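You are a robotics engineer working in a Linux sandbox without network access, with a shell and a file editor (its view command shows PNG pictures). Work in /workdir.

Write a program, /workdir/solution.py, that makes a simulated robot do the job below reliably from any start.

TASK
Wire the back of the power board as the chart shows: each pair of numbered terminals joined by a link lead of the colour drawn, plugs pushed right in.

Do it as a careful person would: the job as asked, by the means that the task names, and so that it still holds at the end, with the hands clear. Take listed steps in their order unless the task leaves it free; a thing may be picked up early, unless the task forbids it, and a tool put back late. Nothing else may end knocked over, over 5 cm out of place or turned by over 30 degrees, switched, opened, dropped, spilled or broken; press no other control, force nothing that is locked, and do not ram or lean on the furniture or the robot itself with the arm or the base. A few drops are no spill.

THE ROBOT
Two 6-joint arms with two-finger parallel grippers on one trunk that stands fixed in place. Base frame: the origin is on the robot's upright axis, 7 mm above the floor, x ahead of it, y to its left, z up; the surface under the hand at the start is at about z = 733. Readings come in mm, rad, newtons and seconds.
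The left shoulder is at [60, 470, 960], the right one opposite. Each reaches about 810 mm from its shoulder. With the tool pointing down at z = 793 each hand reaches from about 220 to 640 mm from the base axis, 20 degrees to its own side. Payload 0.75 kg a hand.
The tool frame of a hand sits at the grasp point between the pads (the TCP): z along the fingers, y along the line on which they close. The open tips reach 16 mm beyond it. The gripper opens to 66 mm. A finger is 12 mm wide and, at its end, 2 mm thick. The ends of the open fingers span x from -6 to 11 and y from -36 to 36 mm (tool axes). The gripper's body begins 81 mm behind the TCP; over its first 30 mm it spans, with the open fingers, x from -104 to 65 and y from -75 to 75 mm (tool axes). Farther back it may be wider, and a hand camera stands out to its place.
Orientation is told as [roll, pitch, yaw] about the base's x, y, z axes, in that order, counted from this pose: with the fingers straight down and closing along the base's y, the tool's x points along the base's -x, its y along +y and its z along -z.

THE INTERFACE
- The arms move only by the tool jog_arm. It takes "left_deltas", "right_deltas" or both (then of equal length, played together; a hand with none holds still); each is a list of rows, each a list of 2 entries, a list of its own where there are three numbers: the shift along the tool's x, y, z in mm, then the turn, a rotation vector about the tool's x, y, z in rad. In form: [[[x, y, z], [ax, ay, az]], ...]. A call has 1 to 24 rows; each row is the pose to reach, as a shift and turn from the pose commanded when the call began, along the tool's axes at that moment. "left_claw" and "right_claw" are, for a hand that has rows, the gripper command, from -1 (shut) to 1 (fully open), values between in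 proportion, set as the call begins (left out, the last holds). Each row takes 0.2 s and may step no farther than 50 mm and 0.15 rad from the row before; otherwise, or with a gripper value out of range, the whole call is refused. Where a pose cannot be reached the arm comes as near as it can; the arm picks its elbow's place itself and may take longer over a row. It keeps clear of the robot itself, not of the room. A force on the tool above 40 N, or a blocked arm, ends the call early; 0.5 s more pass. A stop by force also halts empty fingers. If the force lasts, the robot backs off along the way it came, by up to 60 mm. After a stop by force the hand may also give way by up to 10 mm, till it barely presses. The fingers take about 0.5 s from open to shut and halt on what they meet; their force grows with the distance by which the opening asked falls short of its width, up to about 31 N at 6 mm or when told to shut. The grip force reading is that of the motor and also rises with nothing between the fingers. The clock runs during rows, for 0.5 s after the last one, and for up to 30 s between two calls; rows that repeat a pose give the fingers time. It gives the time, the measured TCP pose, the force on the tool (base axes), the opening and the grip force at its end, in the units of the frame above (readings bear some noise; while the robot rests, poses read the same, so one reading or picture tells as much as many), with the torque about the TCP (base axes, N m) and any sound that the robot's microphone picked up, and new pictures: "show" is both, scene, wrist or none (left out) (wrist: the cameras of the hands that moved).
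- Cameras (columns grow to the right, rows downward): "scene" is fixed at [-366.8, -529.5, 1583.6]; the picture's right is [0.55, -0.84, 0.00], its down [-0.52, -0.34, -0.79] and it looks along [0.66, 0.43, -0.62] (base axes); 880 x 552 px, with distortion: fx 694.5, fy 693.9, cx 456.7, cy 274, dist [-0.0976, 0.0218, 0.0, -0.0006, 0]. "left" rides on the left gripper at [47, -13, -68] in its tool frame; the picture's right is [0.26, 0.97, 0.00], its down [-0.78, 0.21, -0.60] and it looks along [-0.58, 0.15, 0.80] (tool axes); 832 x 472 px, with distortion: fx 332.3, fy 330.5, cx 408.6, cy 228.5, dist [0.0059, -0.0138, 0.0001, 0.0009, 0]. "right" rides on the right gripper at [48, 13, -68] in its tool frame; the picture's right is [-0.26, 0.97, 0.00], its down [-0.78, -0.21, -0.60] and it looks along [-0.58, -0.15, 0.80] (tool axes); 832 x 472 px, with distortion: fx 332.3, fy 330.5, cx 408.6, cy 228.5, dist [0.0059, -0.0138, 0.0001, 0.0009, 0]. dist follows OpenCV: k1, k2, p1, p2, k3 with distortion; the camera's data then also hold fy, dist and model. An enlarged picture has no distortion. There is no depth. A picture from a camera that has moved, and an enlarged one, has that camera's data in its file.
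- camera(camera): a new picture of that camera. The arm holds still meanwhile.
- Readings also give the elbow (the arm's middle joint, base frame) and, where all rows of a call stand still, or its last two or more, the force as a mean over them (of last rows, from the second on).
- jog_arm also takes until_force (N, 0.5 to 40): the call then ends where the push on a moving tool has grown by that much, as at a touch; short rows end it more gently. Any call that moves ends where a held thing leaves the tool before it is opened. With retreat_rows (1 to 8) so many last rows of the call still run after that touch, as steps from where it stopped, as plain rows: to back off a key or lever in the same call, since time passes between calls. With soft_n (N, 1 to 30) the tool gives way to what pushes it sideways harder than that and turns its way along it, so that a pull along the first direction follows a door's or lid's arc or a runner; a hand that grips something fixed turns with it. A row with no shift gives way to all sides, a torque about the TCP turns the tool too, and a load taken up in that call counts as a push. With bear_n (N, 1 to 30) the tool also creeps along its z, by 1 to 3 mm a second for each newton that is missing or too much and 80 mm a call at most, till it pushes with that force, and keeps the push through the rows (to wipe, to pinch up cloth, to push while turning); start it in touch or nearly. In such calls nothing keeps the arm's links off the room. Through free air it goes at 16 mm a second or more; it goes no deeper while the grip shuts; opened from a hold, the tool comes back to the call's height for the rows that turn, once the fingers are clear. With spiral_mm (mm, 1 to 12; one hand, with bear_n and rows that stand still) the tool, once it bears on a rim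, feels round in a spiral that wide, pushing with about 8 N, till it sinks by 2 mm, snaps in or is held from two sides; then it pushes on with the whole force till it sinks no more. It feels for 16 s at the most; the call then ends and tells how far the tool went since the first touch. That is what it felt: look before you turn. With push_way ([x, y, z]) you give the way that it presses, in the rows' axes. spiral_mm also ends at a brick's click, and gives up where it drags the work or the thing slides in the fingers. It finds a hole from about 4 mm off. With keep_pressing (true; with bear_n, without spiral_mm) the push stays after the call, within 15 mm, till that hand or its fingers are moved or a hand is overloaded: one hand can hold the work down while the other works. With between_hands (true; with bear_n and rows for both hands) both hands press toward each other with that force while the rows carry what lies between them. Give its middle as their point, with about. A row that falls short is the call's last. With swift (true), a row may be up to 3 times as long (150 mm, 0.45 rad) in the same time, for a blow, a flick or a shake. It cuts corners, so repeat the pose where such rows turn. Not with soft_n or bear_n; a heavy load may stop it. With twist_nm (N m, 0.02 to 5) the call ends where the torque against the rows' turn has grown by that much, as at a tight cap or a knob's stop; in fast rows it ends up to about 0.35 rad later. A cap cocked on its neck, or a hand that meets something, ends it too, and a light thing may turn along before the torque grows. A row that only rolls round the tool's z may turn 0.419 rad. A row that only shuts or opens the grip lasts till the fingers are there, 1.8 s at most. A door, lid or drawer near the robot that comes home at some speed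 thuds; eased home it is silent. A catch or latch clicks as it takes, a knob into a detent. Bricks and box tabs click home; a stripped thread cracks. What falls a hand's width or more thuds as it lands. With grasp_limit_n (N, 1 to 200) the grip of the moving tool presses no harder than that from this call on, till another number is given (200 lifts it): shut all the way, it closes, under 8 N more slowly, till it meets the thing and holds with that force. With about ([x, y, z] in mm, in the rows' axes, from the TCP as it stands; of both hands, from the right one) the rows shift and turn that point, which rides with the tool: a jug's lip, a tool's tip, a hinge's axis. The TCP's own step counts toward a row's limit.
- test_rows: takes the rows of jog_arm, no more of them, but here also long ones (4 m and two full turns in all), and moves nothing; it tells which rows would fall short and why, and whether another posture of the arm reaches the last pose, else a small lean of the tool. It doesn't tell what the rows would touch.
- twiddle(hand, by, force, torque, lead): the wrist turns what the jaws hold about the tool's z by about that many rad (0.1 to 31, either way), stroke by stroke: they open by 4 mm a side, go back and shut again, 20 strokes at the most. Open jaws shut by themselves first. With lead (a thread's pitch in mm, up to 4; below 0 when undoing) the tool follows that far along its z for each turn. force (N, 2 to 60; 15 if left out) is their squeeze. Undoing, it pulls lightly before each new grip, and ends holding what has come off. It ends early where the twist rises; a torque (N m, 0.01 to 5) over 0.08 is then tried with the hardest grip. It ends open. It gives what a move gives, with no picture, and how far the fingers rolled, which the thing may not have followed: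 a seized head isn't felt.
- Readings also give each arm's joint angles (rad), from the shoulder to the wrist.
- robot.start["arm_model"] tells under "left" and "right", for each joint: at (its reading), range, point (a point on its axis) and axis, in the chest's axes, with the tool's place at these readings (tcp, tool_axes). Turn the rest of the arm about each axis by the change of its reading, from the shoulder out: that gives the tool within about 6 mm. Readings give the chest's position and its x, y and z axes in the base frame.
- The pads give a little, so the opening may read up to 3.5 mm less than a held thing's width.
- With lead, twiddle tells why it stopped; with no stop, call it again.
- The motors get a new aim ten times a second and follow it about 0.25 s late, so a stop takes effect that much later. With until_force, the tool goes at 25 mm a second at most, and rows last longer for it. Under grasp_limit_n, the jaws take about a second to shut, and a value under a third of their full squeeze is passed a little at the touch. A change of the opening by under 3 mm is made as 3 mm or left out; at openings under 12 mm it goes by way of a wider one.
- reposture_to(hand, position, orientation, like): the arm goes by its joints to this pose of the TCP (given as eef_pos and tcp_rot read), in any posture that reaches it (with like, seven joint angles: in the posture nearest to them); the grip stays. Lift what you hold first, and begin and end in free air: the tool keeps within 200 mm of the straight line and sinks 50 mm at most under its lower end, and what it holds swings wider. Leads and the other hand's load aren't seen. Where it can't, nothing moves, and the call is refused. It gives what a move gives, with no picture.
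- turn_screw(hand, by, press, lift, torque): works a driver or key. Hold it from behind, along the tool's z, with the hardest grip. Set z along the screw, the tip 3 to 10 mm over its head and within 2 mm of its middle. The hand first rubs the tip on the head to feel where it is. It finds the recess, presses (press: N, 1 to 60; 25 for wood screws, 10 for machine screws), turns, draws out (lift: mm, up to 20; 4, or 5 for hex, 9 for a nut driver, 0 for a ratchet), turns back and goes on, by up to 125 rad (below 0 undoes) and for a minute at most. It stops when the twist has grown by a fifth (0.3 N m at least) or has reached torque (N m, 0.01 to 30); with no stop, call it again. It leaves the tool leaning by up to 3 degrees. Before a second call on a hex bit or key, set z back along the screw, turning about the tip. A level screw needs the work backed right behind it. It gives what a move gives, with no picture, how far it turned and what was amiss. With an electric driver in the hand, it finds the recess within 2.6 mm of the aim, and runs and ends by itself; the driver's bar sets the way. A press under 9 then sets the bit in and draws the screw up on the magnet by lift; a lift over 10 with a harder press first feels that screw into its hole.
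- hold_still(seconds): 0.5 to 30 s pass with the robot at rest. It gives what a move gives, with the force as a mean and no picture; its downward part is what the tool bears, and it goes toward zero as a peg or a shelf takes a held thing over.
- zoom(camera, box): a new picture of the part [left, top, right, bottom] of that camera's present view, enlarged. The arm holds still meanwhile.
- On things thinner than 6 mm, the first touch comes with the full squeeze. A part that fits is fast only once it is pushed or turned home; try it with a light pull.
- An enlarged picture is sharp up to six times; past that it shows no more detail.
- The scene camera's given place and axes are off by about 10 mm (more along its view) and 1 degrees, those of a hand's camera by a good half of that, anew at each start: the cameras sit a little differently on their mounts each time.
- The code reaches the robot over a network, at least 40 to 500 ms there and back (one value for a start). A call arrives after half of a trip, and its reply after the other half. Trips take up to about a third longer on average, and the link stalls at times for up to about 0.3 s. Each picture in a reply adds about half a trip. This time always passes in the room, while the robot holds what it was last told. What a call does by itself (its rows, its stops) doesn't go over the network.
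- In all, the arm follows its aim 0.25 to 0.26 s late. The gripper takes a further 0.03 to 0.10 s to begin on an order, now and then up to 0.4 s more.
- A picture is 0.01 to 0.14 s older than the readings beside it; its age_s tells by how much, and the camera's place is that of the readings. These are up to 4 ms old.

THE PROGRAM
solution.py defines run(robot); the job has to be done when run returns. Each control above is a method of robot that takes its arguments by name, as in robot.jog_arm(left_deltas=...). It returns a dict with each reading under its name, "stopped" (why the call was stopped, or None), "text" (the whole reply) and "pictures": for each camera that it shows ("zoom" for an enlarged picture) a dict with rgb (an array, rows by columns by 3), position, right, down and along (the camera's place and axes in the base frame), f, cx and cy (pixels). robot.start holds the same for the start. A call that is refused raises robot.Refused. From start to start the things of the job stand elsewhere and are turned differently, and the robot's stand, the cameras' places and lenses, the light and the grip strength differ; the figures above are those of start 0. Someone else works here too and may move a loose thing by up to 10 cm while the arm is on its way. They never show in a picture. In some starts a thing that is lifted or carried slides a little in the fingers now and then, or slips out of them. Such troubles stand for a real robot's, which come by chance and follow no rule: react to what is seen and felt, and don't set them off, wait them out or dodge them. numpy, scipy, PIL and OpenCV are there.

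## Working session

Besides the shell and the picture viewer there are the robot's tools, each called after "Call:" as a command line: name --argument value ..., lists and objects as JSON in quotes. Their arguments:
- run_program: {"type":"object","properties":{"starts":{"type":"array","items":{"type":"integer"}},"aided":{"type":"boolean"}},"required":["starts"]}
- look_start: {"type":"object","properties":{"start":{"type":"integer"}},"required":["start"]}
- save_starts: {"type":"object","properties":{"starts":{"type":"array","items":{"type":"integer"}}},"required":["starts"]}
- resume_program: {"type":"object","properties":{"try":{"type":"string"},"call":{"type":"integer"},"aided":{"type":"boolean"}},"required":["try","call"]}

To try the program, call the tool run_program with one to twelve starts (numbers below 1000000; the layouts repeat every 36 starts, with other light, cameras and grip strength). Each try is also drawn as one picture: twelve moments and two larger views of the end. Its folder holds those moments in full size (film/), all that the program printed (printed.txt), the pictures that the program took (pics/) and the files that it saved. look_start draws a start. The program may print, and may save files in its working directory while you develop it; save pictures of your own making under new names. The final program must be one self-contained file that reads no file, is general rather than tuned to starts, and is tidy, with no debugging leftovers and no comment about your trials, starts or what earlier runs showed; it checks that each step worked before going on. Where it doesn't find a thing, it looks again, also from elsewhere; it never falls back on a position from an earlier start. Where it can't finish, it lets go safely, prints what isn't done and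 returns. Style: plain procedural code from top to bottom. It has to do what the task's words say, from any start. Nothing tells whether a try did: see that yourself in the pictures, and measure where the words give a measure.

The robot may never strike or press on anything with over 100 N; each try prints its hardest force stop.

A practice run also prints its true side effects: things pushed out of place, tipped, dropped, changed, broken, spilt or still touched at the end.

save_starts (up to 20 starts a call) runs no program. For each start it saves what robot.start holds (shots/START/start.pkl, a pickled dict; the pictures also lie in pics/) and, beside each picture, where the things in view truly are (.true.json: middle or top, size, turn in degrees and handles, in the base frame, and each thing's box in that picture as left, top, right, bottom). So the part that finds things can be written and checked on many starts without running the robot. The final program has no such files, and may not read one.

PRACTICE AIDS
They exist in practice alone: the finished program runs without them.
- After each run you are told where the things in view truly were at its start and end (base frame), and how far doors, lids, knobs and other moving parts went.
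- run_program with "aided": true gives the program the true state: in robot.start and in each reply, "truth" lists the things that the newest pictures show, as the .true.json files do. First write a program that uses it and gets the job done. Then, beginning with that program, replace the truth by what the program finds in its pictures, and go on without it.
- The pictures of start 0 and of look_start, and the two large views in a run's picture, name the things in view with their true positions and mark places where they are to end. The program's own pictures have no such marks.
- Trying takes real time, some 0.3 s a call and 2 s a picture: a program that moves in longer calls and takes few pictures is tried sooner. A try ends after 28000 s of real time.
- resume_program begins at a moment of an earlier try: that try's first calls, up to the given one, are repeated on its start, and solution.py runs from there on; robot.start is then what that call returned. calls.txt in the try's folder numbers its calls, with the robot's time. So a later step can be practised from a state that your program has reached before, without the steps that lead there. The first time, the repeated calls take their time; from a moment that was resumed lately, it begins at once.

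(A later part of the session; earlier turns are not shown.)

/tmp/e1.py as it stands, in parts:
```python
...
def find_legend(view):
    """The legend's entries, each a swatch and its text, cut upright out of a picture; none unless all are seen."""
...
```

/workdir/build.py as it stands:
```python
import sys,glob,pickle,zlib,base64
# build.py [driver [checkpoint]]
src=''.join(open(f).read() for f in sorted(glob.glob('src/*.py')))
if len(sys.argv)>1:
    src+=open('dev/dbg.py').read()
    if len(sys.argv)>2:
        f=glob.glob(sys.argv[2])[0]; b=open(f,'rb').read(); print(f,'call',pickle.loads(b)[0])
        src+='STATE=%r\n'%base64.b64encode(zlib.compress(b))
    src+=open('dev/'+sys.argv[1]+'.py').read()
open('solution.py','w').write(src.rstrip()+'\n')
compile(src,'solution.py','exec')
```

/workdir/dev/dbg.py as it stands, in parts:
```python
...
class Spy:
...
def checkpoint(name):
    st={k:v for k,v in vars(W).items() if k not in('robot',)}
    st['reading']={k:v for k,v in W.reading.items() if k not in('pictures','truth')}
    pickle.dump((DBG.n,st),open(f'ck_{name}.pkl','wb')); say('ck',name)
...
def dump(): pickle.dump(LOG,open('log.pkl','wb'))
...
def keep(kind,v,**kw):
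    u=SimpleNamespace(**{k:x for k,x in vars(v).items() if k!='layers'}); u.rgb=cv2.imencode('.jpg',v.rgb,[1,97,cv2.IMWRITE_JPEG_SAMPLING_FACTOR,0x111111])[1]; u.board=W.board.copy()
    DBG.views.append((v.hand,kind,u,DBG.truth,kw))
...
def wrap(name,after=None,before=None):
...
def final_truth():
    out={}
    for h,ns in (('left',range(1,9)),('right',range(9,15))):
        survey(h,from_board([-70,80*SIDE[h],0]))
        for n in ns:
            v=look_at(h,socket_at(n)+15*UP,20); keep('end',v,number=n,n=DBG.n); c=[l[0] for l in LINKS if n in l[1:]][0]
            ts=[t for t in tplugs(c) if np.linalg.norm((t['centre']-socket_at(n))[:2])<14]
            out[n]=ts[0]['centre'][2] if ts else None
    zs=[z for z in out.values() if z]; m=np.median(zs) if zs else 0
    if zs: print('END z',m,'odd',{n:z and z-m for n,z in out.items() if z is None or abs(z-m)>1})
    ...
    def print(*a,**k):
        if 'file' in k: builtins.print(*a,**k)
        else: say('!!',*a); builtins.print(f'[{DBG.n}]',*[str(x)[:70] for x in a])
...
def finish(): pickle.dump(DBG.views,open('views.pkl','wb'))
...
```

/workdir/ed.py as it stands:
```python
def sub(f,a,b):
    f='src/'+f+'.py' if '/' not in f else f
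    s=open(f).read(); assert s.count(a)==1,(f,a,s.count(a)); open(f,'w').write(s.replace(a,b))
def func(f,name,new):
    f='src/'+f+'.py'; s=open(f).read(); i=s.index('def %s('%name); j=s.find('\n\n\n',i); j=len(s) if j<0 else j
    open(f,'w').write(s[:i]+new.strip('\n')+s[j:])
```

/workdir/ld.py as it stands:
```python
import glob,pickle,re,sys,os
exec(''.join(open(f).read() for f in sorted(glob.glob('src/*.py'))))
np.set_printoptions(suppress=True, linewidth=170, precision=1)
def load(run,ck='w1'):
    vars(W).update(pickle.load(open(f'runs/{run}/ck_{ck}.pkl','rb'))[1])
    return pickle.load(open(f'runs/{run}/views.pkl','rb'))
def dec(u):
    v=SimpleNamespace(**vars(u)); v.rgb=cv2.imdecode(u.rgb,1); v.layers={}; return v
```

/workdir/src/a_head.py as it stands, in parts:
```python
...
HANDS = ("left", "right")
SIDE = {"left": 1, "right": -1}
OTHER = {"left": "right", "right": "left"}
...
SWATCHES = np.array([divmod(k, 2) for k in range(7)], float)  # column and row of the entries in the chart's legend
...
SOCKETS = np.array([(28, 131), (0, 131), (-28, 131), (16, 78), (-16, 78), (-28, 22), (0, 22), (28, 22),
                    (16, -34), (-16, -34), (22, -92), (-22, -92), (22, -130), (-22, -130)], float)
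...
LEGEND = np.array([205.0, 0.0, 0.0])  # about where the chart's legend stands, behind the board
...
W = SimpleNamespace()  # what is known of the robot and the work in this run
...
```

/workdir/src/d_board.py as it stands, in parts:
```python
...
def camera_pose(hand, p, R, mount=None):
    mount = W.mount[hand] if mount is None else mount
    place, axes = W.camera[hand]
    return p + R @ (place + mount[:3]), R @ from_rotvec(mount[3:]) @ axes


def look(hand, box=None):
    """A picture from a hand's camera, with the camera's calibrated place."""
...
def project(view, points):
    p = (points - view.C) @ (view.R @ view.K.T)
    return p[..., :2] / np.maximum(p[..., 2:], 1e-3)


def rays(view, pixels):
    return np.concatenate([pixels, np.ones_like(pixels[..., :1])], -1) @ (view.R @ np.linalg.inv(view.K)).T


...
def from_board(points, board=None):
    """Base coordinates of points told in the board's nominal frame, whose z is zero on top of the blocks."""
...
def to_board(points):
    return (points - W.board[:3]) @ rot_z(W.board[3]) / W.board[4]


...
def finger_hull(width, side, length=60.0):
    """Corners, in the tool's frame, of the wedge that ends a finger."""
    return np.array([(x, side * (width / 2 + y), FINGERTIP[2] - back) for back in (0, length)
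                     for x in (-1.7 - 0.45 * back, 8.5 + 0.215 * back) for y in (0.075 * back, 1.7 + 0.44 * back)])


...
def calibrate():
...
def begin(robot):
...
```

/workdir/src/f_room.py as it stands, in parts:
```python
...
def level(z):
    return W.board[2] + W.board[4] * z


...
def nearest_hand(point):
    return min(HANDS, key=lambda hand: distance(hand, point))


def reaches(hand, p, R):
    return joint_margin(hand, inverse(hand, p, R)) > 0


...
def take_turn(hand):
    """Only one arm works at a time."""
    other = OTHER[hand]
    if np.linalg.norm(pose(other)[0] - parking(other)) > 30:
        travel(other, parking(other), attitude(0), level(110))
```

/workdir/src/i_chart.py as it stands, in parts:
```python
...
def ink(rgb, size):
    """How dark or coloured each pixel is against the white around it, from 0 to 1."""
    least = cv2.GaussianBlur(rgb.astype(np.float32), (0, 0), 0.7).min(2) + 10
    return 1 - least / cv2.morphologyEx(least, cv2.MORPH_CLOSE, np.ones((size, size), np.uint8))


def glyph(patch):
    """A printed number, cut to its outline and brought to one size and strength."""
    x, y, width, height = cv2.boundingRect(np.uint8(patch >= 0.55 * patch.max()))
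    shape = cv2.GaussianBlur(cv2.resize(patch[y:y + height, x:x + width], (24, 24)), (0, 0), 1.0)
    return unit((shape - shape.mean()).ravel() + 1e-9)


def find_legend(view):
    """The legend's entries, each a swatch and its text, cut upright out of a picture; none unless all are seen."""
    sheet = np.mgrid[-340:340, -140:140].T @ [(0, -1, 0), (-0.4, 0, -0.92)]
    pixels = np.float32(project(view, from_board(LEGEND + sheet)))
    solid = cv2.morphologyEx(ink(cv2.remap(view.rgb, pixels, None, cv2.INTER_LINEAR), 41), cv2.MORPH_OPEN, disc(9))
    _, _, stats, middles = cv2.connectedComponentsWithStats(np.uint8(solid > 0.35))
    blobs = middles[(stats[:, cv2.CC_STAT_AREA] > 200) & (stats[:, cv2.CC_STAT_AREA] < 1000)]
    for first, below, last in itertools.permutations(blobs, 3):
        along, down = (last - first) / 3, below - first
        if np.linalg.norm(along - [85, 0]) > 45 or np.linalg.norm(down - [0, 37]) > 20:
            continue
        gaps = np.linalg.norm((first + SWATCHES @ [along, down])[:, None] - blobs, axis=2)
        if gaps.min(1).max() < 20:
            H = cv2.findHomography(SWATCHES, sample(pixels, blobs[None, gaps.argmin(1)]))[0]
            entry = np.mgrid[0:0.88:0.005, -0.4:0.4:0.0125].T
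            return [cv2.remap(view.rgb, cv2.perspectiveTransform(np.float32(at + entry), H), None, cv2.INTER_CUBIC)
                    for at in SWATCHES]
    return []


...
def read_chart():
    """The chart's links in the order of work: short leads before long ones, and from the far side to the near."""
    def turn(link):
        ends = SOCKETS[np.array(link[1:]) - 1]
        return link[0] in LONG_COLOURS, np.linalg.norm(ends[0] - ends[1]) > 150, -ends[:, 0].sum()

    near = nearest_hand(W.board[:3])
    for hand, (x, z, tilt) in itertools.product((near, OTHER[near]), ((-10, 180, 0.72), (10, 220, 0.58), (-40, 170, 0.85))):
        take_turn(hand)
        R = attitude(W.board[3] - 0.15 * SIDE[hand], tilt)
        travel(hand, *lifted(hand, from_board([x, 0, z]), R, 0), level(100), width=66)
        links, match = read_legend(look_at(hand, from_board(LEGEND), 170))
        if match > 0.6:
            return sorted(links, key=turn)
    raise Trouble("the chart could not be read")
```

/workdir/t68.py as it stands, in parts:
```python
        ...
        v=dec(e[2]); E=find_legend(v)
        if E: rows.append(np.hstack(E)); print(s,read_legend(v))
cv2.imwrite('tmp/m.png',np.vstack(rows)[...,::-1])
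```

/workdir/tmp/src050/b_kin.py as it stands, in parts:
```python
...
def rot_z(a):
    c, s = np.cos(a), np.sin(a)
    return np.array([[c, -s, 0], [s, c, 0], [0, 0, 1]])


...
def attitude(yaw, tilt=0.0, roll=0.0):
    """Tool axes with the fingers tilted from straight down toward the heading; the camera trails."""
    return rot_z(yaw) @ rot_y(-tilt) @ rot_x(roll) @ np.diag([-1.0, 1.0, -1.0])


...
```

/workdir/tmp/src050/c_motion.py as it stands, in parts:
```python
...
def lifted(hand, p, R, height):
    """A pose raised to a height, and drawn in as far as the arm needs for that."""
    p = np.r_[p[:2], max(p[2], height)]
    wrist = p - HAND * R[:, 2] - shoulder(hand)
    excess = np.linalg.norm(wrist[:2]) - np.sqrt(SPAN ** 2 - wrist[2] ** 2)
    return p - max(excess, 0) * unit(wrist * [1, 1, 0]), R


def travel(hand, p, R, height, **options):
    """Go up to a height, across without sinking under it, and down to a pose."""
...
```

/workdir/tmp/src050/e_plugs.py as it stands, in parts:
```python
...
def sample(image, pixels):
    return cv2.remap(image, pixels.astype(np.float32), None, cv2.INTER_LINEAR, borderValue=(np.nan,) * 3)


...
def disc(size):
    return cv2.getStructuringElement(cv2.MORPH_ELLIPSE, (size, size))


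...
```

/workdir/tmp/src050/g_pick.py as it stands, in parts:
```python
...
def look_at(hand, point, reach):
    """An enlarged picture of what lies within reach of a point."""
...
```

```bash
cd /workdir && cat > t69.py <<'E'
from ld import *
import ld
got=[]; real=cv2.findHomography
def fh(a,b,*k):
    r=real(a,b,*k); got.append(r[0]); return r
cv2.findHomography=fh
out={}
for s in (3,4,6,9,10,12,14,26,33,34,35):
    V=[e for e in load('052_start%d'%s) if e[1]=='chart']
    A=np.zeros((4,3,3)); b=np.zeros((4,3)); hands=set()
    for e in V:
        v=dec(e[2]); got.clear(); E=find_legend(v)
        if not E: continue
        u=cv2.perspectiveTransform(np.float32([[(-.12,-.4),(-.12,1.4),(3.85,-.4),(2.85,1.4)]]),got[0])[0]
        d=rays(v,u); d/=np.linalg.norm(d,axis=1,keepdims=True); hands.add(v.hand)
        for i in range(4): M=np.eye(3)-np.outer(d[i],d[i]); A[i]+=M; b[i]+=M@v.C
    P=np.linalg.solve(A,b[...,None])[...,0]; out[s]=P
    print(s,len(hands),v.rgb.shape,W.board*[1,1,1,57,100],to_board(P).round().astype(int).tolist(),P[[0,2]].mean(0).round(),np.degrees(np.arctan2(*(P[2]-P[0])[:2]*[1,-1])).round())
pickle.dump(out,open('tmp/legend.pkl','wb'))
E
OMP_NUM_THREADS=1 python3 t69.py; grep -n "def finger\|def hidden\|def .*mask" src/*.py; cat src/b_kin.py src/f_room.py
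```

```text
3 2 (474, 832, 3) [457.8  46.  790.9   1.6  95.8] [[280, 153, 27], [246, 162, -34], [164, -247, 26], [159, -136, -34]] [671.   7. 816.] -15.0
4 2 (474, 832, 3) [476.3 -64.  785.9   2.8  93.8] [[160, 106, 27], [126, 103, -36], [194, -314, 29], [154, -215, -34]] [ 647. -153.  812.] 8.0
6 2 (474, 832, 3) [452.3 -54.6 794.4  -3.2  99.2] [[246, 130, 24], [213, 138, -35], [156, -263, 24], [146, -156, -35]] [ 648. -132.  818.] -16.0
9 2 (474, 832, 3) [495.4 -34.1 800.9   1.5  99.7] [[189, 121, 22], [156, 119, -37], [209, -281, 23], [171, -182, -37]] [ 696. -109.  823.] 4.0
10 2 (474, 832, 3) [520.   73.4 793.3   1.9  95.1] [[293, 255, 26], [260, 265, -35], [192, -151, 27], [183, -40, -34]] [749. 131. 818.] -12.0
12 2 (474, 832, 3) [391.6  73.5 782.7   3.7  97.1] [[205, 209, 26], [171, 211, -34], [180, -200, 25], [151, -94, -34]] [578.  90. 808.] 0.0
14 2 (474, 832, 3) [ 501.8 -128.6  781.7   -5.2   98.4] [[186, 186, 24], [156, 181, -36], [256, -205, 27], [210, -116, -33]] [ 717. -158.  807.] 5.0
26 2 (474, 832, 3) [518.8  21.2 800.8  -5.4  97.4] [[256, 235, 25], [223, 243, -36], [172, -166, 25], [160, -58, -35]] [730.  35. 825.] -17.0
33 2 (474, 832, 3) [443.6 -72.2 787.2  -3.5  93. ] [[186, 91, 27], [151, 90, -36], [205, -339, 27], [164, -232, -36]] [ 618. -198.  812.] -1.0
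34 2 (474, 832, 3) [439.7 -52.8 794.7  -2.5  99.7] [[210, 220, 24], [175, 221, -34], [194, -179, 23], [163, -77, -34]] [642. -41. 818.] -5.0
35 2 (474, 832, 3) [508.6  -5.7 789.8 -10.5  93.9] [[184, 203, 27], [148, 199, -35], [240, -219, 28], [191, -118, -35]] [703. -50. 816.] -3.0
src/d_board.py:192:def finger_hull(width, side, length=60.0):
# ---------------------------------------------------------------- geometry

def unit(v):
    return v / np.linalg.norm(v, axis=-1, keepdims=True)


def rot_x(a):
    c, s = np.cos(a), np.sin(a)
    return np.array([[1, 0, 0], [0, c, -s], [0, s, c]])


def rot_y(a):
    c, s = np.cos(a), np.sin(a)
    return np.array([[c, 0, s], [0, 1, 0], [-s, 0, c]])


def rot_z(a):
    c, s = np.cos(a), np.sin(a)
    return np.array([[c, -s, 0], [s, c, 0], [0, 0, 1]])


def from_rotvec(v):
    return cv2.Rodrigues(np.asarray(v, float))[0]


def to_rotvec(R):
    return Rotation.from_matrix(R).as_rotvec()


def heading(yaw):
    return np.array([np.cos(yaw), np.sin(yaw), 0.0])


def attitude(yaw, tilt=0.0, roll=0.0):
    """Tool axes with the fingers tilted from straight down toward the heading; the camera trails."""
    return rot_z(yaw) @ rot_y(-tilt) @ rot_x(roll) @ np.diag([-1.0, 1.0, -1.0])


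def shoulder(hand):
    return np.array([60.0, 470.0 * SIDE[hand], 960.0]) + W.stand[hand]


def links(hand, q):
    """Joint axes, a point on each, and the tool's place and axes."""
    s, base = SIDE[hand], shoulder(hand)
    waist = rot_z(-s * q[0])
    elbow = base + waist @ rot_y(q[1]) @ UPPER_ARM
    forearm = waist @ rot_y(q[1] + q[2] - np.pi / 2)
    wrist = elbow + FOREARM * forearm[:, 0]
    bent = forearm @ rot_x(-s * q[3]) @ rot_y(q[4])
    axes = np.array([-s * UP, waist[:, 1], waist[:, 1], -s * forearm[:, 0], bent[:, 1], -s * bent[:, 0]])
    points = np.array([base, base, elbow, wrist, wrist, wrist])
    return axes, points, wrist + HAND * bent[:, 0], bent @ rot_x(-s * q[5]) @ TOOL_AXES


def forward(hand, q):
    return links(hand, q)[2:]


def inverse(hand, p, R):
    """Joint angles for a tool pose, elbow up and wrist unflipped; None beyond reach."""
    s, upper = SIDE[hand], np.linalg.norm(UPPER_ARM)
    w = p - HAND * R[:, 2] - shoulder(hand)
    d = np.linalg.norm(w)
    if not 100 < d < upper + FOREARM - 0.5:
        return None
    azimuth, crank = np.arctan2(w[1], w[0]), np.arctan2(UPPER_ARM[0], UPPER_ARM[2])
    lift = (np.arctan2(np.hypot(w[0], w[1]), w[2]) - crank
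            - np.arccos((upper ** 2 + d ** 2 - FOREARM ** 2) / (2 * upper * d)))
    bend = np.pi + crank - np.arccos((upper ** 2 + FOREARM ** 2 - d ** 2) / (2 * upper * FOREARM))
    M = (rot_z(azimuth) @ rot_y(lift + bend - np.pi / 2)).T @ R @ TOOL_AXES.T
    return np.array([-s * azimuth, lift, bend, -s * np.arctan2(M[1, 0], -M[2, 0]),
                     np.arccos(np.clip(M[0, 0], -1, 1)), -s * np.arctan2(M[0, 1], M[0, 2])])


def joint_margin(hand, q):
    """How far the true joint angles q keep from the limits and from the stretched or straight-wrist postures."""
    if q is None:
        return -1.0
    q = q - W.offset[hand]
    return min((q - JOINT_LOW).min(), (JOINT_HIGH - q).min())


def jacobian(hand, q, point):
    axes, points = links(hand, q)[:2]
    return np.cross(axes, point - points).T


# ---------------------------------------------------------------- room for the hand

def level(z):
    return W.board[2] + W.board[4] * z


def ground(points):
    """Height of whatever stands fixed under the points: table, board, chart or the robot's own base plate."""
    x, y, _ = to_board(points).T
    top = np.where(np.abs(y) < 300, np.maximum(TABLE + 2.5 * (x - 150), TABLE), TABLE)
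    for x0, x1, y0, y1, z in BOXES:
        top = np.where((x > x0) & (x < x1) & (y > y0) & (y < y1), z, top)
    return np.where(points[..., 0] < 180, 833, level(top))


def obstacles(around, floor):
    """Points on all that rises above a floor near a place, with the fitted plugs but for one at that very place."""
    grids = [np.mgrid[-reach:reach:pitch, -reach:reach:pitch, 0:1].reshape(3, -1).T
             for reach, pitch in ((48, 2.5), (170, 10))]
    points = np.concatenate(grids) + around
    points[:, 2] = ground(points)
    upright = np.array([radius * heading(k * np.pi / 4) + z * UP for k in range(8)
                        for z, radius in ((8, 5), (14, 5), (20, 5), (26, 5), (31, 3), (36, 2.5))])
    plugs = [socket_at(n) + W.board[4] * upright for n in W.fitted if np.linalg.norm(socket_at(n) - around) > 7]
    return np.concatenate([points[points[:, 2] > floor]] + plugs)


def socket_at(number):
    return from_board(SOCKETS[number - 1])


def clearance(points, p, R, width):
    """How far the points keep from the fingers, the gripper's rails and its cameras."""
    x, y, z = ((points - p) @ R).T
    y, back = np.abs(y), FINGERTIP[2] - z
    fingers = [-back, 0.91 * (-1.7 - 0.45 * back - x), 0.98 * (x - 8.5 - 0.215 * back),
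               0.92 * (y - width / 2 - 1.7 - 0.44 * back), back - 90]
    rails = [y - 80, -40 - x, x - 25, 86 - back, back - 120]
    cameras = [y - 35, -122 - x, x - 65, np.where(x > 0, 94, 104) - back]
    return np.min([np.max(fingers, 0), np.max(rails, 0) - 3, np.max(cameras, 0) - 3], initial=50)


def bearing(hand, point):
    offset = point - shoulder(hand)
    return np.arctan2(offset[1], offset[0])


def distance(hand, point):
    return np.linalg.norm((point - shoulder(hand))[:2])


def nearest_hand(point):
    return min(HANDS, key=lambda hand: distance(hand, point))


def reaches(hand, p, R):
    return joint_margin(hand, inverse(hand, p, R)) > 0


def reach_out(hand, point, carried, least_tilt=0.0):
    """The most upright pose that brings a point riding with the tool to a place."""
    for tilt in np.arange(least_tilt, 1.2, 0.05):
        for skew in (0, 0.5, -0.5):
            R = attitude(bearing(hand, point) + skew, tilt)
            if reaches(hand, point - R @ carried, R):
                return point - R @ carried, R
    raise Trouble("a place is beyond the %s arm's reach" % hand)


def crossing_level(hand, goal, least):
    """The level at which to carry a plug to a place: above the standing cords, if the way leads over the board."""
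    x, y, _ = to_board(np.linspace(pose(hand)[0], goal, 20)).T
    return level(140 if W.fitted and np.any((np.abs(x) < 50) & (np.abs(y) < 140)) else least)


def take_turn(hand):
    """Only one arm works at a time."""
    other = OTHER[hand]
    if np.linalg.norm(pose(other)[0] - parking(other)) > 30:
        travel(other, parking(other), attitude(0), level(110))
```

```bash
cd /workdir && sed -n 186,215p src/d_board.py; cat > t70.py <<'E'
from ld import *
import ld
load('052_start3'); rng=np.random.default_rng(0)
B=[pickle.load(open(f,'rb'))[1]['board'] for f in glob.glob('runs/052_start*/ck_w1.pkl')+glob.glob('runs/046_start*/ck_w1.pkl')]
cases=[]
for k in range(240):
    b=B[k%len(B)].copy()
    if k%2: b[1]*=-1; b[3]*=-1
    c=np.array([rng.uniform(175,245),rng.uniform(-150,150),26]); a=rng.uniform(-.3,.3)
    P=c+np.array([(x,y,z) for y in np.linspace(-205,205,12) for x,z in ((0,0),(-34,-60)) if y>-110 or z==0])@rot_z(a).T
    cases.append((b,from_board(P,b)))
cands=list(itertools.product((0,1),(-90,-50,-10),(-80,0,80),(150,200,250),(.55,.72,.9),(0,.15,.3)))
ok=np.zeros((len(cands),len(cases)),bool); res=np.zeros(ok.shape); reach=ok.copy()
hulls={}
for h in HANDS:
    v=SimpleNamespace(K=W.lens[h]); v.C,v.R=camera_pose(h,np.zeros(3),np.eye(3))
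    hulls[h]=[cv2.convexHull(np.float32(project(v,finger_hull(66,s)))) for s in (1,-1)]
for j,(b,P) in enumerate(cases):
    W.board=b; near=nearest_hand(b[:3])
    for i,(o,x,y,z,t,sk) in enumerate(cands):
        h=OTHER[near] if o else near
        p,R=lifted(h,from_board([x,y*SIDE[h],z]),attitude(b[3]-sk*SIDE[h],t),0)
        if not reaches(h,p,R): continue
        reach[i,j]=1
        v=SimpleNamespace(K=W.lens[h]); v.C,v.R=camera_pose(h,p,R); u=project(v,P)
        ok[i,j]=(u>5).all() and (u<np.array(W.frame)-5).all() and all(cv2.pointPolygonTest(H,tuple(map(float,q)),True)<-4 for H in hulls[h] for q in u)
        res[i,j]=332/((P-v.C)@v.R[:,2]).max()
for i in np.argsort(-ok.mean(1))[:25]: print(cands[i],'%.2f %.2f %.2f %.2f'%(ok[i].mean(),reach[i].mean(),np.median(res[i]),res[i][reach[i]].min()))
pickle.dump((cands,ok,res,reach),open('tmp/cp.pkl','wb'))
E
OMP_NUM_THREADS=1 python3 t70.py
```

```text
    ordered = [joints(hand)]
    while chosen:
        ordered.append(chosen.pop(int(np.argmin([np.abs(q - ordered[-1]).max() for q in chosen]))))
    return ordered[1:]


def finger_hull(width, side, length=60.0):
    """Corners, in the tool's frame, of the wedge that ends a finger."""
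    return np.array([(x, side * (width / 2 + y), FINGERTIP[2] - back) for back in (0, length)
                     for x in (-1.7 - 0.45 * back, 8.5 + 0.215 * back) for y in (0.075 * back, 1.7 + 0.44 * back)])


def fill_hull(image, pixels, value):
    cv2.fillConvexPoly(image, cv2.convexHull(np.round(np.clip(pixels, -9000, 9000) * 16).astype(np.int32)),
                       value, cv2.LINE_AA, 4)


def find_fingertips(hand, views):
    """Directions from a hand's camera to its open fingertips, which stay dark in all its pictures."""
    dark = -np.log(np.max([view.rgb.max(2) for view in views], 0).clip(70, 170).astype(np.float32))
    own = SimpleNamespace(K=views[0].K)
    own.C, own.R = camera_pose(hand, np.zeros(3), np.eye(3))
    directions = []
    for side in (1, -1):
        tip = project(own, FINGERTIP + [0, 33 * side, 0])
        stencil = np.zeros((61, 61), np.uint8)
        fill_hull(stencil, project(own, finger_hull(66, side)) - tip + 30, 255)
        patch = cv2.getRectSubPix(dark, (161, 161), tuple(map(float, tip)))
        score = cv2.resize(cv2.matchTemplate(patch, stencil.astype(np.float32), cv2.TM_CCOEFF_NORMED),
                           None, fx=4, fy=4, interpolation=cv2.INTER_CUBIC)
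(0, -90, 80, 150, 0.9, 0.3) 1.00 1.00 0.78 0.61
(1, -90, 80, 150, 0.9, 0.3) 0.99 1.00 0.79 0.64
(1, -90, -80, 200, 0.72, 0.15) 0.99 1.00 0.74 0.62
(1, -50, 80, 200, 0.72, 0.3) 0.99 1.00 0.81 0.66
(1, -90, 0, 200, 0.72, 0.15) 0.99 1.00 0.76 0.66
(0, -90, -80, 200, 0.72, 0.15) 0.98 1.00 0.76 0.66
(0, -50, 80, 200, 0.72, 0.3) 0.98 1.00 0.81 0.63
(1, -90, 80, 200, 0.72, 0.15) 0.97 1.00 0.77 0.66
(1, -90, 80, 250, 0.72, 0.3) 0.97 1.00 0.73 0.60
(0, -90, 0, 250, 0.72, 0.3) 0.97 1.00 0.74 0.59
(0, -90, 0, 200, 0.72, 0.15) 0.97 1.00 0.76 0.66
(0, -90, 80, 250, 0.72, 0.3) 0.97 1.00 0.72 0.58
(1, -50, -80, 200, 0.72, 0.15) 0.97 1.00 0.79 0.65
(1, -90, -80, 200, 0.72, 0) 0.96 1.00 0.73 0.59
(1, -90, -80, 250, 0.72, 0.15) 0.96 1.00 0.71 0.60
(1, -50, 80, 250, 0.55, 0.15) 0.95 1.00 0.77 0.67
(1, -90, 0, 250, 0.72, 0.3) 0.95 1.00 0.74 0.61
(1, -90, -80, 150, 0.9, 0.15) 0.95 1.00 0.79 0.67
(0, -50, -80, 250, 0.55, 0.15) 0.95 1.00 0.76 0.65
(0, -90, 0, 150, 0.9, 0.3) 0.95 1.00 0.80 0.63
(1, -90, 80, 200, 0.72, 0.3) 0.95 1.00 0.75 0.61
(0, -90, 80, 200, 0.72, 0.15) 0.95 1.00 0.76 0.66
(0, -90, -80, 200, 0.72, 0) 0.95 1.00 0.74 0.62
(1, -10, 80, 250, 0.55, 0.3) 0.94 1.00 0.82 0.66
(1, -50, 0, 200, 0.72, 0.3) 0.94 1.00 0.83 0.68
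```

```bash
cd /workdir && cat > /tmp/e1.py <<'E'
from ed import *
func('i_chart','find_legend','''def find_legend(view):
    """The homography from the legend's columns and rows to a picture; None unless all its swatches are seen."""
    sheet = np.mgrid[-420:420, -120:120].T @ [(0, -1, 0), (-0.45, 0, -0.89)]
    pixels = np.float32(project(view, from_board(LEGEND + sheet)))
    solid = cv2.morphologyEx(ink(cv2.remap(view.rgb, pixels, None, cv2.INTER_LINEAR), 41), cv2.MORPH_OPEN, disc(11))
    _, _, stats, middles = cv2.connectedComponentsWithStats(np.uint8(solid > 0.4))
    blobs = middles[(stats[:, cv2.CC_STAT_AREA] > 250) & (stats[:, cv2.CC_STAT_AREA] < 1400)]
    for first, below, last in itertools.permutations(blobs, 3):
        along, down = (last - first) / 3, below - first
        if np.linalg.norm(along - [100, 0]) > 40 or np.linalg.norm(down - [0, 38]) > 18:
            continue
        gaps = np.linalg.norm((first + SWATCHES @ [along, down])[:, None] - blobs, axis=2)
        if gaps.min(1).max() < 25 and len(set(gaps.argmin(1))) == len(SWATCHES):
            return cv2.findHomography(SWATCHES, sample(pixels, blobs[None, gaps.argmin(1)]))[0]
    return None
''')
func('i_chart','read_legend','''def read_entry(view, pixels):
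    """The colour and the two numbers of the legend's entry at a grid of pixels, from an enlarged picture."""
    points = view.C + 300 * rays(view, pixels)
    close = look_at(view.hand, points.mean((0, 1)), 55)
    entry = cv2.remap(close.rgb, np.float32(project(close, points)), None, cv2.INTER_LINEAR)
    red, green, blue = np.log(entry[24:40, :8].mean((0, 1)) + 12) - np.log(np.percentile(entry, 70, (0, 1)) + 12)
    colour = ("red" if red - green > 0.5 else "green" if green - red > 0.3 else
              "yellow" if green - blue > 0.4 else "black")
    text = ink(entry, 45)[:, 24:]
    columns = np.nonzero(text.max(0) >= 0.55 * text.max())[0]
    words = np.split(columns, np.sort(np.argsort(np.diff(columns))[-2:]) + 1)
    return colour, [glyph(text[:, word[0]:word[-1] + 1]) for word in (words[0], words[-1])]


def read_legend(view):
    """The links that the legend lists, and how well the least certain number matches that beside its terminal."""
    H, entry = find_legend(view), np.mgrid[0:0.86:0.005, -0.4:0.4:0.0125].T
    if H is None:
        return [], 0
    colours, numbers = zip(*(read_entry(view, cv2.perspectiveTransform(at + entry, H)) for at in SWATCHES))
    match = np.transpose([np.vstack(numbers) @ glyph(np.median(patches, 0)) if patches else np.ones(len(SOCKETS))
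                          for patches in W.labels])
    words, terminals = linear_sum_assignment(-match)
    return list(zip(colours, *(terminals.reshape(-1, 2).T + 1).tolist())), match[words, terminals].min()
''')
sub('i_chart','''    for hand, (x, z, tilt) in itertools.product((near, OTHER[near]), ((-10, 180, 0.72), (10, 220, 0.58), (-40, 170, 0.85))):
        take_turn(hand)
        R = attitude(W.board[3] - 0.15 * SIDE[hand], tilt)
        travel(hand, *lifted(hand, from_board([x, 0, z]), R, 0), level(100), width=66)
        links, match = read_legend(look_at(hand, from_board(LEGEND), 170))
        if match > 0.6:
            return sorted(links, key=turn)
''','''    for hand in (near, OTHER[near]):
        take_turn(hand)
        for y, z, skew, tilt in ((80, 200, 0.3, 0.72), (-80, 200, 0.15, 0.72), (0, 250, 0.15, 0.55)):
            R = attitude(W.board[3] - skew * SIDE[hand], tilt)
            travel(hand, *lifted(hand, from_board([-50, y * SIDE[hand], z]), R, 0), level(100), width=66)
            links, match = read_legend(look(hand))
            if match > 0.6:
                return sorted(links, key=turn)
''')
E
PYTHONPATH=. python3 /tmp/e1.py; grep -n "def disc" -A3 src/*.py
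cat > t71.py <<'E'
from ld import *
for s in (0,3,4,6,9,10,12,14,26,33,34,35):
    V=[e for e in load('052_start%d'%s) if e[1]=='chart']; o=[]
    for k in (1,.55,.45):
      for e in V:
        v=dec(e[2]); v.rgb=cv2.GaussianBlur(cv2.resize(v.rgb,None,fx=k,fy=k,interpolation=cv2.INTER_AREA),(0,0),.8); v.K=np.diag([k,k,1])@v.K
        o.append('.' if find_legend(v) is None else 'Y')
      o.append(' ')
    print(s,''.join(o))
E
OMP_NUM_THREADS=1 python3 t71.py
```

```text
src/e_plugs.py:152:def disc(size):
src/e_plugs.py-153-    return cv2.getStructuringElement(cv2.MORPH_ELLIPSE, (size, size))
src/e_plugs.py-154-
src/e_plugs.py-155-
0 ...... ...... ...... 
3 YYYYYY YYYYYY YYYYYY 
4 YYYYYY YYYYYY YYYYYY 
6 YYYYYY YYYYYY YYYYYY 
9 YYYYYY YYYYYY YYYYYY 
10 YYY..Y YYY..Y YYY..Y 
12 YYYYYY YYYYYY YYYYYY 
14 YYY..Y YYY..Y YYY..Y 
26 YYYYYY YYYYYY YYYYYY 
33 YYYYYY YYYYYY YYYYYY 
34 YYYYYY YYYYYY YYYYYY 
35 YYYYYY YYYYYY YYYYYY 
```

```bash
cd /workdir && cat > dev/e25.py <<'E'
def run(robot):
    global read_legend
    begin(Spy(robot)); calibrate(); real=read_legend; out=[]
    TRUE=[('red',1,4),('red',5,6),('yellow',7,11),('yellow',8,9),('black',2,14),('black',10,12),('green',3,13)]
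    wrap('look_at',lambda r,*a:keep('entry',r))
    def read_legend(v):
        keep('chart',v)
        try: l,m=real(v); out.append('%s%.2f'%('' if l==TRUE else 'WRONG' if l else 'none',m))
        except Exception as e: out.append(repr(e))
        return [],0
    try: read_chart()
    except Trouble as e: print(*out,e)
    checkpoint('w1'); finish()
E
sed -i 's/c=\[l\[0\] for l in LINKS if n in l\[1:\]\]\[0\]/c=[l[0] for l in [("red",1,4),("red",5,6),("yellow",7,11),("yellow",8,9),("black",2,14),("black",10,12),("green",3,13)] if n in l[1:]][0]/' dev/dbg.py; grep -c LINKS dev/dbg.py src/*.py; python3 build.py e25
```

```text
dev/dbg.py:0
src/a_head.py:0
src/b_kin.py:0
src/c_motion.py:0
src/d_board.py:0
src/e_plugs.py:0
src/f_room.py:0
src/g_pick.py:0
src/h_fit.py:0
src/i_chart.py:0
src/j_job.py:0
```

Call:
run_program --starts '[0,4,33,1,5,7,8,11]' --aided true

```text
start 0: the program ran to its end; ended at 128 s after 120 calls; force stops 0; side effects: none; picture: runs/053_start0/film.png
truly, at the start (base frame, mm): yellow link lead middle [507.0, 532.0, 735.0]; yellow link plug middle [480.0, 590.0, 738.0], turned 77.0 degrees; yellow link plug middle [414.0, 558.0, 738.0], turned 66.0 degrees; green link lead middle [372.0, 432.0, 747.0]; green link plug middle [234.0, 435.0, 750.0], turned 93.0 degrees; green link plug middle [296.0, 390.0, 750.0], turned 107.0 degrees; red link lead middle [331.0, 358.0, 747.0]; red link plug middle [264.0, 373.0, 750.0], turned 84.0 degrees; red link plug middle [256.0, 343.0, 750.0], turned 92.0 degrees; black link lead middle [369.0, 294.0, 747.0]; black link plug middle [252.0, 312.0, 750.0], turned 113.0 degrees; black link plug middle [266.0, 233.0, 750.0], turned 85.0 degrees; yellow link lead middle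 [414.0, -530.0, 735.0]; yellow link plug middle [360.0, -471.0, 738.0], turned 54.0 degrees; yellow link plug middle [341.0, -497.0, 738.0], turned 54.0 degrees; black link lead middle [342.0, -163.0, 747.0]
truly, at the end (base frame, mm): yellow link lead middle [507.0, 532.0, 735.0]; yellow link plug middle [480.0, 590.0, 738.0], turned 77.0 degrees; yellow link plug middle [414.0, 558.0, 738.0], turned 66.0 degrees; green link lead middle [372.0, 432.0, 747.0]; green link plug middle [234.0, 435.0, 750.0], turned 93.0 degrees; green link plug middle [296.0, 390.0, 750.0], turned 107.0 degrees; red link lead middle [331.0, 358.0, 747.0]; red link plug middle [264.0, 373.0, 750.0], turned 84.0 degrees; red link plug middle [256.0, 343.0, 750.0], turned 92.0 degrees; black link lead middle [369.0, 294.0, 747.0]; black link plug middle [252.0, 312.0, 750.0], turned 113.0 degrees; black link plug middle [266.0, 233.0, 750.0], turned 85.0 degrees; yellow link lead middle [414.0, -530.0, 735.0]; yellow link plug middle [360.0, -471.0, 738.0], turned 54.0 degrees; yellow link plug middle [341.0, -497.0, 738.0], turned 54.0 degrees; black link lead middle [342.0, -163.0, 747.0]
0.91 0.91 0.91 0.90 0.89 0.90 the chart could not be read

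start 4: the program ran to its end; ended at 147 s after 118 calls; force stops 0; side effects: none; picture: runs/053_start4/film.png
truly, at the start (base frame, mm): yellow link lead middle [708.0, 395.0, 738.0]; yellow link plug middle [669.0, 462.0, 741.0], turned 44.0 degrees; yellow link plug middle [613.0, 361.0, 741.0], turned 103.0 degrees; green link lead middle [446.0, 253.0, 750.0]; green link plug middle [327.0, 238.0, 752.0], turned 113.0 degrees; green link plug middle [344.0, 269.0, 752.0], turned 85.0 degrees; red link lead middle [425.0, 209.0, 750.0]; red link plug middle [347.0, 230.0, 752.0], turned 90.0 degrees; red link plug middle [368.0, 206.0, 752.0], turned 67.0 degrees; black link lead middle [512.0, 143.0, 749.0]; black link plug middle [400.0, 172.0, 752.0], turned 99.0 degrees; black link plug middle [400.0, 138.0, 752.0], turned 68.0 degrees; yellow link lead middle [493.0, -649.0, 738.0]; yellow link plug middle [389.0, -654.0, 741.0], turned 114.0 degrees; yellow link plug middle [467.0, -690.0, 741.0], turned 86.0 degrees; black link lead middle [526.0, -296.0, 749.0]
truly, at the end (base frame, mm): yellow link lead middle [708.0, 395.0, 738.0]; yellow link plug middle [669.0, 462.0, 741.0], turned 44.0 degrees; yellow link plug middle [613.0, 361.0, 741.0], turned 103.0 degrees; green link lead middle [446.0, 253.0, 750.0]; green link plug middle [327.0, 238.0, 752.0], turned 113.0 degrees; green link plug middle [344.0, 269.0, 752.0], turned 85.0 degrees; red link lead middle [425.0, 209.0, 750.0]; red link plug middle [347.0, 230.0, 752.0], turned 90.0 degrees; red link plug middle [368.0, 206.0, 752.0], turned 67.0 degrees; black link lead middle [512.0, 143.0, 749.0]; black link plug middle [400.0, 172.0, 752.0], turned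 99.0 degrees; black link plug middle [400.0, 138.0, 752.0], turned 68.0 degrees; yellow link lead middle [493.0, -649.0, 738.0]; yellow link plug middle [389.0, -654.0, 741.0], turned 114.0 degrees; yellow link plug middle [467.0, -690.0, 741.0], turned 86.0 degrees; black link lead middle [526.0, -296.0, 749.0]
0.69 0.64 0.62 0.70 0.69 0.70 the chart could not be read

start 33: the program ran to its end; ended at 110 s after 118 calls; force stops 0; side effects: none; picture: runs/053_start33/film.png
truly, at the start (base frame, mm): yellow link lead middle [717.0, 398.0, 742.0]; yellow link plug middle [634.0, 404.0, 745.0], turned 106.0 degrees; yellow link plug middle [676.0, 315.0, 745.0], turned 147.0 degrees; green link lead middle [457.0, 260.0, 753.0]; green link plug middle [347.0, 296.0, 756.0], turned 83.0 degrees; green link plug middle [345.0, 266.0, 756.0], turned 84.0 degrees; red link lead middle [446.0, 196.0, 754.0]; red link plug middle [383.0, 234.0, 756.0], turned 96.0 degrees; red link plug middle [380.0, 191.0, 756.0], turned 68.0 degrees; black link lead middle [450.0, 142.0, 753.0]; black link plug middle [337.0, 165.0, 756.0], turned 86.0 degrees; black link plug middle [335.0, 136.0, 756.0], turned 86.0 degrees; yellow link lead middle [450.0, -563.0, 742.0]; yellow link plug middle [369.0, -561.0, 745.0], turned 111.0 degrees; yellow link plug middle [380.0, -588.0, 745.0], turned 90.0 degrees; black link lead middle [382.0, -313.0, 753.0]
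truly, at the end (base frame, mm): yellow link lead middle [717.0, 398.0, 742.0]; yellow link plug middle [676.0, 315.0, 745.0], turned 147.0 degrees; green link lead middle [457.0, 260.0, 753.0]; green link plug middle [347.0, 296.0, 756.0], turned 83.0 degrees; green link plug middle [345.0, 266.0, 756.0], turned 84.0 degrees; red link lead middle [446.0, 196.0, 754.0]; red link plug middle [383.0, 234.0, 756.0], turned 96.0 degrees; red link plug middle [380.0, 191.0, 756.0], turned 68.0 degrees; black link lead middle [450.0, 142.0, 753.0]; black link plug middle [337.0, 165.0, 756.0], turned 86.0 degrees; black link plug middle [335.0, 136.0, 756.0], turned 86.0 degrees; yellow link lead middle [450.0, -563.0, 742.0]; yellow link plug middle [369.0, -561.0, 745.0], turned 111.0 degrees; yellow link plug middle [380.0, -588.0, 745.0], turned 90.0 degrees; black link lead middle [382.0, -313.0, 753.0]; black link plug middle [285.0, -249.0, 756.0], turned 44.0 degrees
0.79 0.79 0.78 0.75 0.79 0.75 the chart could not be read

start 1: the program ran to its end; ended at 163 s after 135 calls; force stops 0; side effects: none; picture: runs/053_start1/film.png
truly, at the start (base frame, mm): yellow link lead middle [718.0, 501.0, 732.0]; yellow link plug middle [652.0, 546.0, 735.0], turned 67.0 degrees; yellow link plug middle [639.0, 516.0, 735.0], turned 67.0 degrees; green link lead middle [478.0, 468.0, 744.0]; green link plug middle [363.0, 466.0, 747.0], turned 99.0 degrees; green link plug middle [367.0, 435.0, 747.0], turned 95.0 degrees; red link lead middle [461.0, 403.0, 744.0]; red link plug middle [390.0, 425.0, 747.0], turned 95.0 degrees; red link plug middle [396.0, 355.0, 747.0], turned 110.0 degrees; black link lead middle [490.0, 338.0, 744.0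]; black link plug middle [379.0, 329.0, 747.0], turned 100.0 degrees; black link plug middle [400.0, 241.0, 747.0], turned 121.0 degrees; yellow link lead middle [594.0, -442.0, 732.0]; yellow link plug middle [505.0, -420.0, 735.0], turned 94.0 degrees; yellow link plug middle [531.0, -487.0, 735.0], turned 93.0 degrees; black link lead middle [562.0, -141.0, 744.0]
truly, at the end (base frame, mm): yellow link lead middle [718.0, 501.0, 732.0]; yellow link plug middle [652.0, 546.0, 735.0], turned 67.0 degrees; yellow link plug middle [639.0, 516.0, 735.0], turned 67.0 degrees; green link lead middle [478.0, 468.0, 744.0]; green link plug middle [363.0, 466.0, 747.0], turned 99.0 degrees; green link plug middle [367.0, 435.0, 747.0], turned 95.0 degrees; red link lead middle [461.0, 403.0, 744.0]; red link plug middle [390.0, 425.0, 747.0], turned 95.0 degrees; red link plug middle [396.0, 355.0, 747.0], turned 110.0 degrees; black link lead middle [490.0, 338.0, 744.0]; black link plug middle [379.0, 329.0, 747.0], turned 100.0 degrees; black link plug middle [400.0, 241.0, 747.0], turned 121.0 degrees; yellow link lead middle [594.0, -442.0, 732.0]; yellow link plug middle [505.0, -420.0, 735.0], turned 94.0 degrees; yellow link plug middle [531.0, -487.0, 735.0], turned 93.0 degrees; black link lead middle [562.0, -141.0, 744.0]
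0.58 0.61 0.66 0.69 0.66 WRONG-0.42 the chart could not be read

start 5: the program ran to its end; ended at 203 s after 136 calls; force stops 0; side effects: none; picture: runs/053_start5/film.png
truly, at the start (base frame, mm): yellow link lead middle [433.0, 564.0, 751.0]; yellow link plug middle [369.0, 613.0, 753.0], turned 69.0 degrees; yellow link plug middle [358.0, 583.0, 753.0], turned 70.0 degrees; green link lead middle [431.0, 449.0, 761.0]; green link plug middle [316.0, 430.0, 765.0], turned 138.0 degrees; green link plug middle [338.0, 428.0, 764.0], turned 123.0 degrees; red link lead middle [414.0, 366.0, 762.0]; red link plug middle [330.0, 395.0, 765.0], turned 76.0 degrees; red link plug middle [371.0, 353.0, 764.0], turned 58.0 degrees; black link lead middle [449.0, 317.0, 762.0]; black link plug middle [350.0, 305.0, 765.0], turned 96.0 degrees; black link plug middle [364.0, 234.0, 765.0], turned 153.0 degrees; yellow link lead middle [545.0, -388.0, 751.0]; yellow link plug middle [475.0, -424.0, 753.0], turned 129.0 degrees; yellow link plug middle [495.0, -449.0, 753.0], turned 128.0 degrees; black link lead middle [495.0, -155.0, 762.0]
truly, at the end (base frame, mm): yellow link lead middle [433.0, 564.0, 751.0]; yellow link plug middle [369.0, 613.0, 753.0], turned 69.0 degrees; yellow link plug middle [358.0, 583.0, 753.0], turned 70.0 degrees; green link lead middle [431.0, 449.0, 761.0]; green link plug middle [316.0, 430.0, 765.0], turned 138.0 degrees; green link plug middle [338.0, 428.0, 764.0], turned 123.0 degrees; red link lead middle [414.0, 366.0, 762.0]; red link plug middle [330.0, 395.0, 765.0], turned 76.0 degrees; red link plug middle [371.0, 353.0, 764.0], turned 58.0 degrees; black link lead middle [449.0,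 317.0, 762.0]; black link plug middle [350.0, 305.0, 765.0], turned 96.0 degrees; black link plug middle [364.0, 234.0, 765.0], turned 153.0 degrees; yellow link lead middle [545.0, -388.0, 751.0]; yellow link plug middle [475.0, -424.0, 753.0], turned 129.0 degrees; yellow link plug middle [495.0, -449.0, 753.0], turned 128.0 degrees; black link lead middle [495.0, -155.0, 762.0]
0.88 0.88 0.87 0.87 0.88 0.09 the chart could not be read

start 7: the program ran to its end; ended at 130 s after 118 calls; force stops 0; side effects: none; picture: runs/053_start7/film.png
truly, at the start (base frame, mm): yellow link lead middle [589.0, 401.0, 739.0]; yellow link plug middle [534.0, 454.0, 741.0], turned 52.0 degrees; yellow link plug middle [514.0, 429.0, 741.0], turned 52.0 degrees; green link lead middle [482.0, 242.0, 749.0]; green link plug middle [390.0, 265.0, 752.0], turned 128.0 degrees; green link plug middle [361.0, 237.0, 752.0], turned 84.0 degrees; red link lead middle [464.0, 168.0, 750.0]; red link plug middle [398.0, 201.0, 752.0], turned 64.0 degrees; red link plug middle [399.0, 164.0, 752.0], turned 98.0 degrees; black link lead middle [457.0, 113.0, 749.0]; black link plug middle [332.0, 147.0, 752.0], turned 41.0 degrees; black link plug middle [376.0, 96.0, 752.0], turned 112.0 degrees; yellow link lead middle [676.0, -605.0, 739.0]; yellow link plug middle [599.0, -590.0, 741.0], turned 91.0 degrees; yellow link plug middle [600.0, -622.0, 741.0], turned 91.0 degrees; black link lead middle [477.0, -373.0, 749.0]
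truly, at the end (base frame, mm): yellow link lead middle [589.0, 401.0, 739.0]; yellow link plug middle [534.0, 454.0, 741.0], turned 52.0 degrees; yellow link plug middle [514.0, 429.0, 741.0], turned 52.0 degrees; green link lead middle [482.0, 242.0, 749.0]; green link plug middle [390.0, 265.0, 752.0], turned 128.0 degrees; green link plug middle [361.0, 237.0, 752.0], turned 84.0 degrees; red link lead middle [464.0, 168.0, 750.0]; red link plug middle [398.0, 201.0, 752.0], turned 64.0 degrees; red link plug middle [399.0, 164.0, 752.0], turned 98.0 degrees; black link lead middle [457.0, 113.0, 749.0]; black link plug middle [332.0, 147.0, 752.0], turned 41.0 degrees; black link plug middle [376.0, 96.0, 752.0], turned 112.0 degrees; yellow link lead middle [676.0, -605.0, 739.0]; yellow link plug middle [599.0, -590.0, 741.0], turned 91.0 degrees; yellow link plug middle [600.0, -622.0, 741.0], turned 91.0 degrees; black link lead middle [477.0, -373.0, 749.0]
0.81 0.77 0.79 0.80 0.80 0.79 the chart could not be read

start 8: the program ran to its end; ended at 179 s after 122 calls; force stops 0; side effects: none; picture: runs/053_start8/film.png
truly, at the start (base frame, mm): yellow link lead middle [627.0, 507.0, 748.0]; yellow link plug middle [550.0, 487.0, 751.0], turned 116.0 degrees; yellow link plug middle [564.0, 458.0, 751.0], turned 116.0 degrees; green link lead middle [430.0, 367.0, 760.0]; green link plug middle [331.0, 395.0, 763.0], turned 96.0 degrees; green link plug middle [305.0, 361.0, 763.0], turned 89.0 degrees; red link lead middle [359.0, 340.0, 760.0]; red link plug middle [282.0, 330.0, 763.0], turned 124.0 degrees; red link plug middle [310.0, 316.0, 763.0], turned 130.0 degrees; black link lead middle [435.0, 244.0, 760.0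]; black link plug middle [321.0, 274.0, 763.0], turned 114.0 degrees; black link plug middle [324.0, 213.0, 763.0], turned 103.0 degrees; yellow link lead middle [666.0, -489.0, 748.0]; yellow link plug middle [593.0, -522.0, 751.0], turned 125.0 degrees; yellow link plug middle [611.0, -548.0, 751.0], turned 125.0 degrees; black link lead middle [428.0, -214.0, 763.0]
truly, at the end (base frame, mm): yellow link lead middle [627.0, 507.0, 748.0]; yellow link plug middle [550.0, 487.0, 751.0], turned 116.0 degrees; yellow link plug middle [564.0, 458.0, 751.0], turned 116.0 degrees; green link lead middle [430.0, 367.0, 760.0]; green link plug middle [331.0, 395.0, 763.0], turned 96.0 degrees; green link plug middle [305.0, 361.0, 763.0], turned 89.0 degrees; red link lead middle [359.0, 340.0, 760.0]; red link plug middle [282.0, 330.0, 763.0], turned 124.0 degrees; red link plug middle [310.0, 316.0, 763.0], turned 130.0 degrees; black link lead middle [435.0, 244.0, 760.0]; black link plug middle [321.0, 274.0, 763.0], turned 114.0 degrees; black link plug middle [324.0, 213.0, 763.0], turned 103.0 degrees; yellow link lead middle [666.0, -489.0, 748.0]; yellow link plug middle [593.0, -522.0, 751.0], turned 125.0 degrees; yellow link plug middle [611.0, -548.0, 751.0], turned 125.0 degrees; black link lead middle [428.0, -214.0, 763.0]
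0.86 0.87 0.88 0.87 0.85 0.84 the chart could not be read

start 11: the program ran to its end; ended at 116 s after 120 calls; force stops 0; side effects: none; picture: runs/053_start11/film.png
truly, at the start (base frame, mm): yellow link lead middle [454.0, 575.0, 743.0]; yellow link plug middle [383.0, 546.0, 746.0], turned 118.0 degrees; yellow link plug middle [398.0, 517.0, 746.0], turned 118.0 degrees; green link lead middle [441.0, 356.0, 756.0]; green link plug middle [345.0, 374.0, 758.0], turned 93.0 degrees; green link plug middle [326.0, 355.0, 758.0], turned 104.0 degrees; red link lead middle [410.0, 278.0, 755.0]; red link plug middle [364.0, 329.0, 758.0], turned 48.0 degrees; red link plug middle [345.0, 303.0, 758.0], turned 29.0 degrees; black link lead middle [427.0, 262.0, 756.0]; black link plug middle [309.0, 235.0, 758.0], turned 133.0 degrees; black link plug middle [333.0, 219.0, 758.0], turned 91.0 degrees; yellow link lead middle [709.0, -346.0, 743.0]; yellow link plug middle [629.0, -394.0, 746.0], turned 142.0 degrees; yellow link plug middle [672.0, -393.0, 746.0], turned 117.0 degrees; black link lead middle [479.0, -218.0, 755.0]
truly, at the end (base frame, mm): yellow link lead middle [454.0, 575.0, 743.0]; yellow link plug middle [383.0, 546.0, 746.0], turned 118.0 degrees; yellow link plug middle [398.0, 517.0, 746.0], turned 118.0 degrees; green link lead middle [441.0, 356.0, 756.0]; green link plug middle [345.0, 374.0, 758.0], turned 93.0 degrees; green link plug middle [326.0, 355.0, 758.0], turned 104.0 degrees; red link lead middle [410.0, 278.0, 755.0]; red link plug middle [364.0, 329.0, 758.0], turned 48.0 degrees; red link plug middle [345.0, 303.0, 758.0], turned 29.0 degrees; black link lead middle [427.0, 262.0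, 756.0]; black link plug middle [309.0, 235.0, 758.0], turned 133.0 degrees; black link plug middle [333.0, 219.0, 758.0], turned 91.0 degrees; yellow link lead middle [709.0, -346.0, 743.0]; yellow link plug middle [629.0, -394.0, 746.0], turned 142.0 degrees; yellow link plug middle [672.0, -393.0, 746.0], turned 117.0 degrees; black link lead middle [479.0, -218.0, 755.0]
0.68 0.64 0.68 0.64 0.68 0.69 the chart could not be read
```

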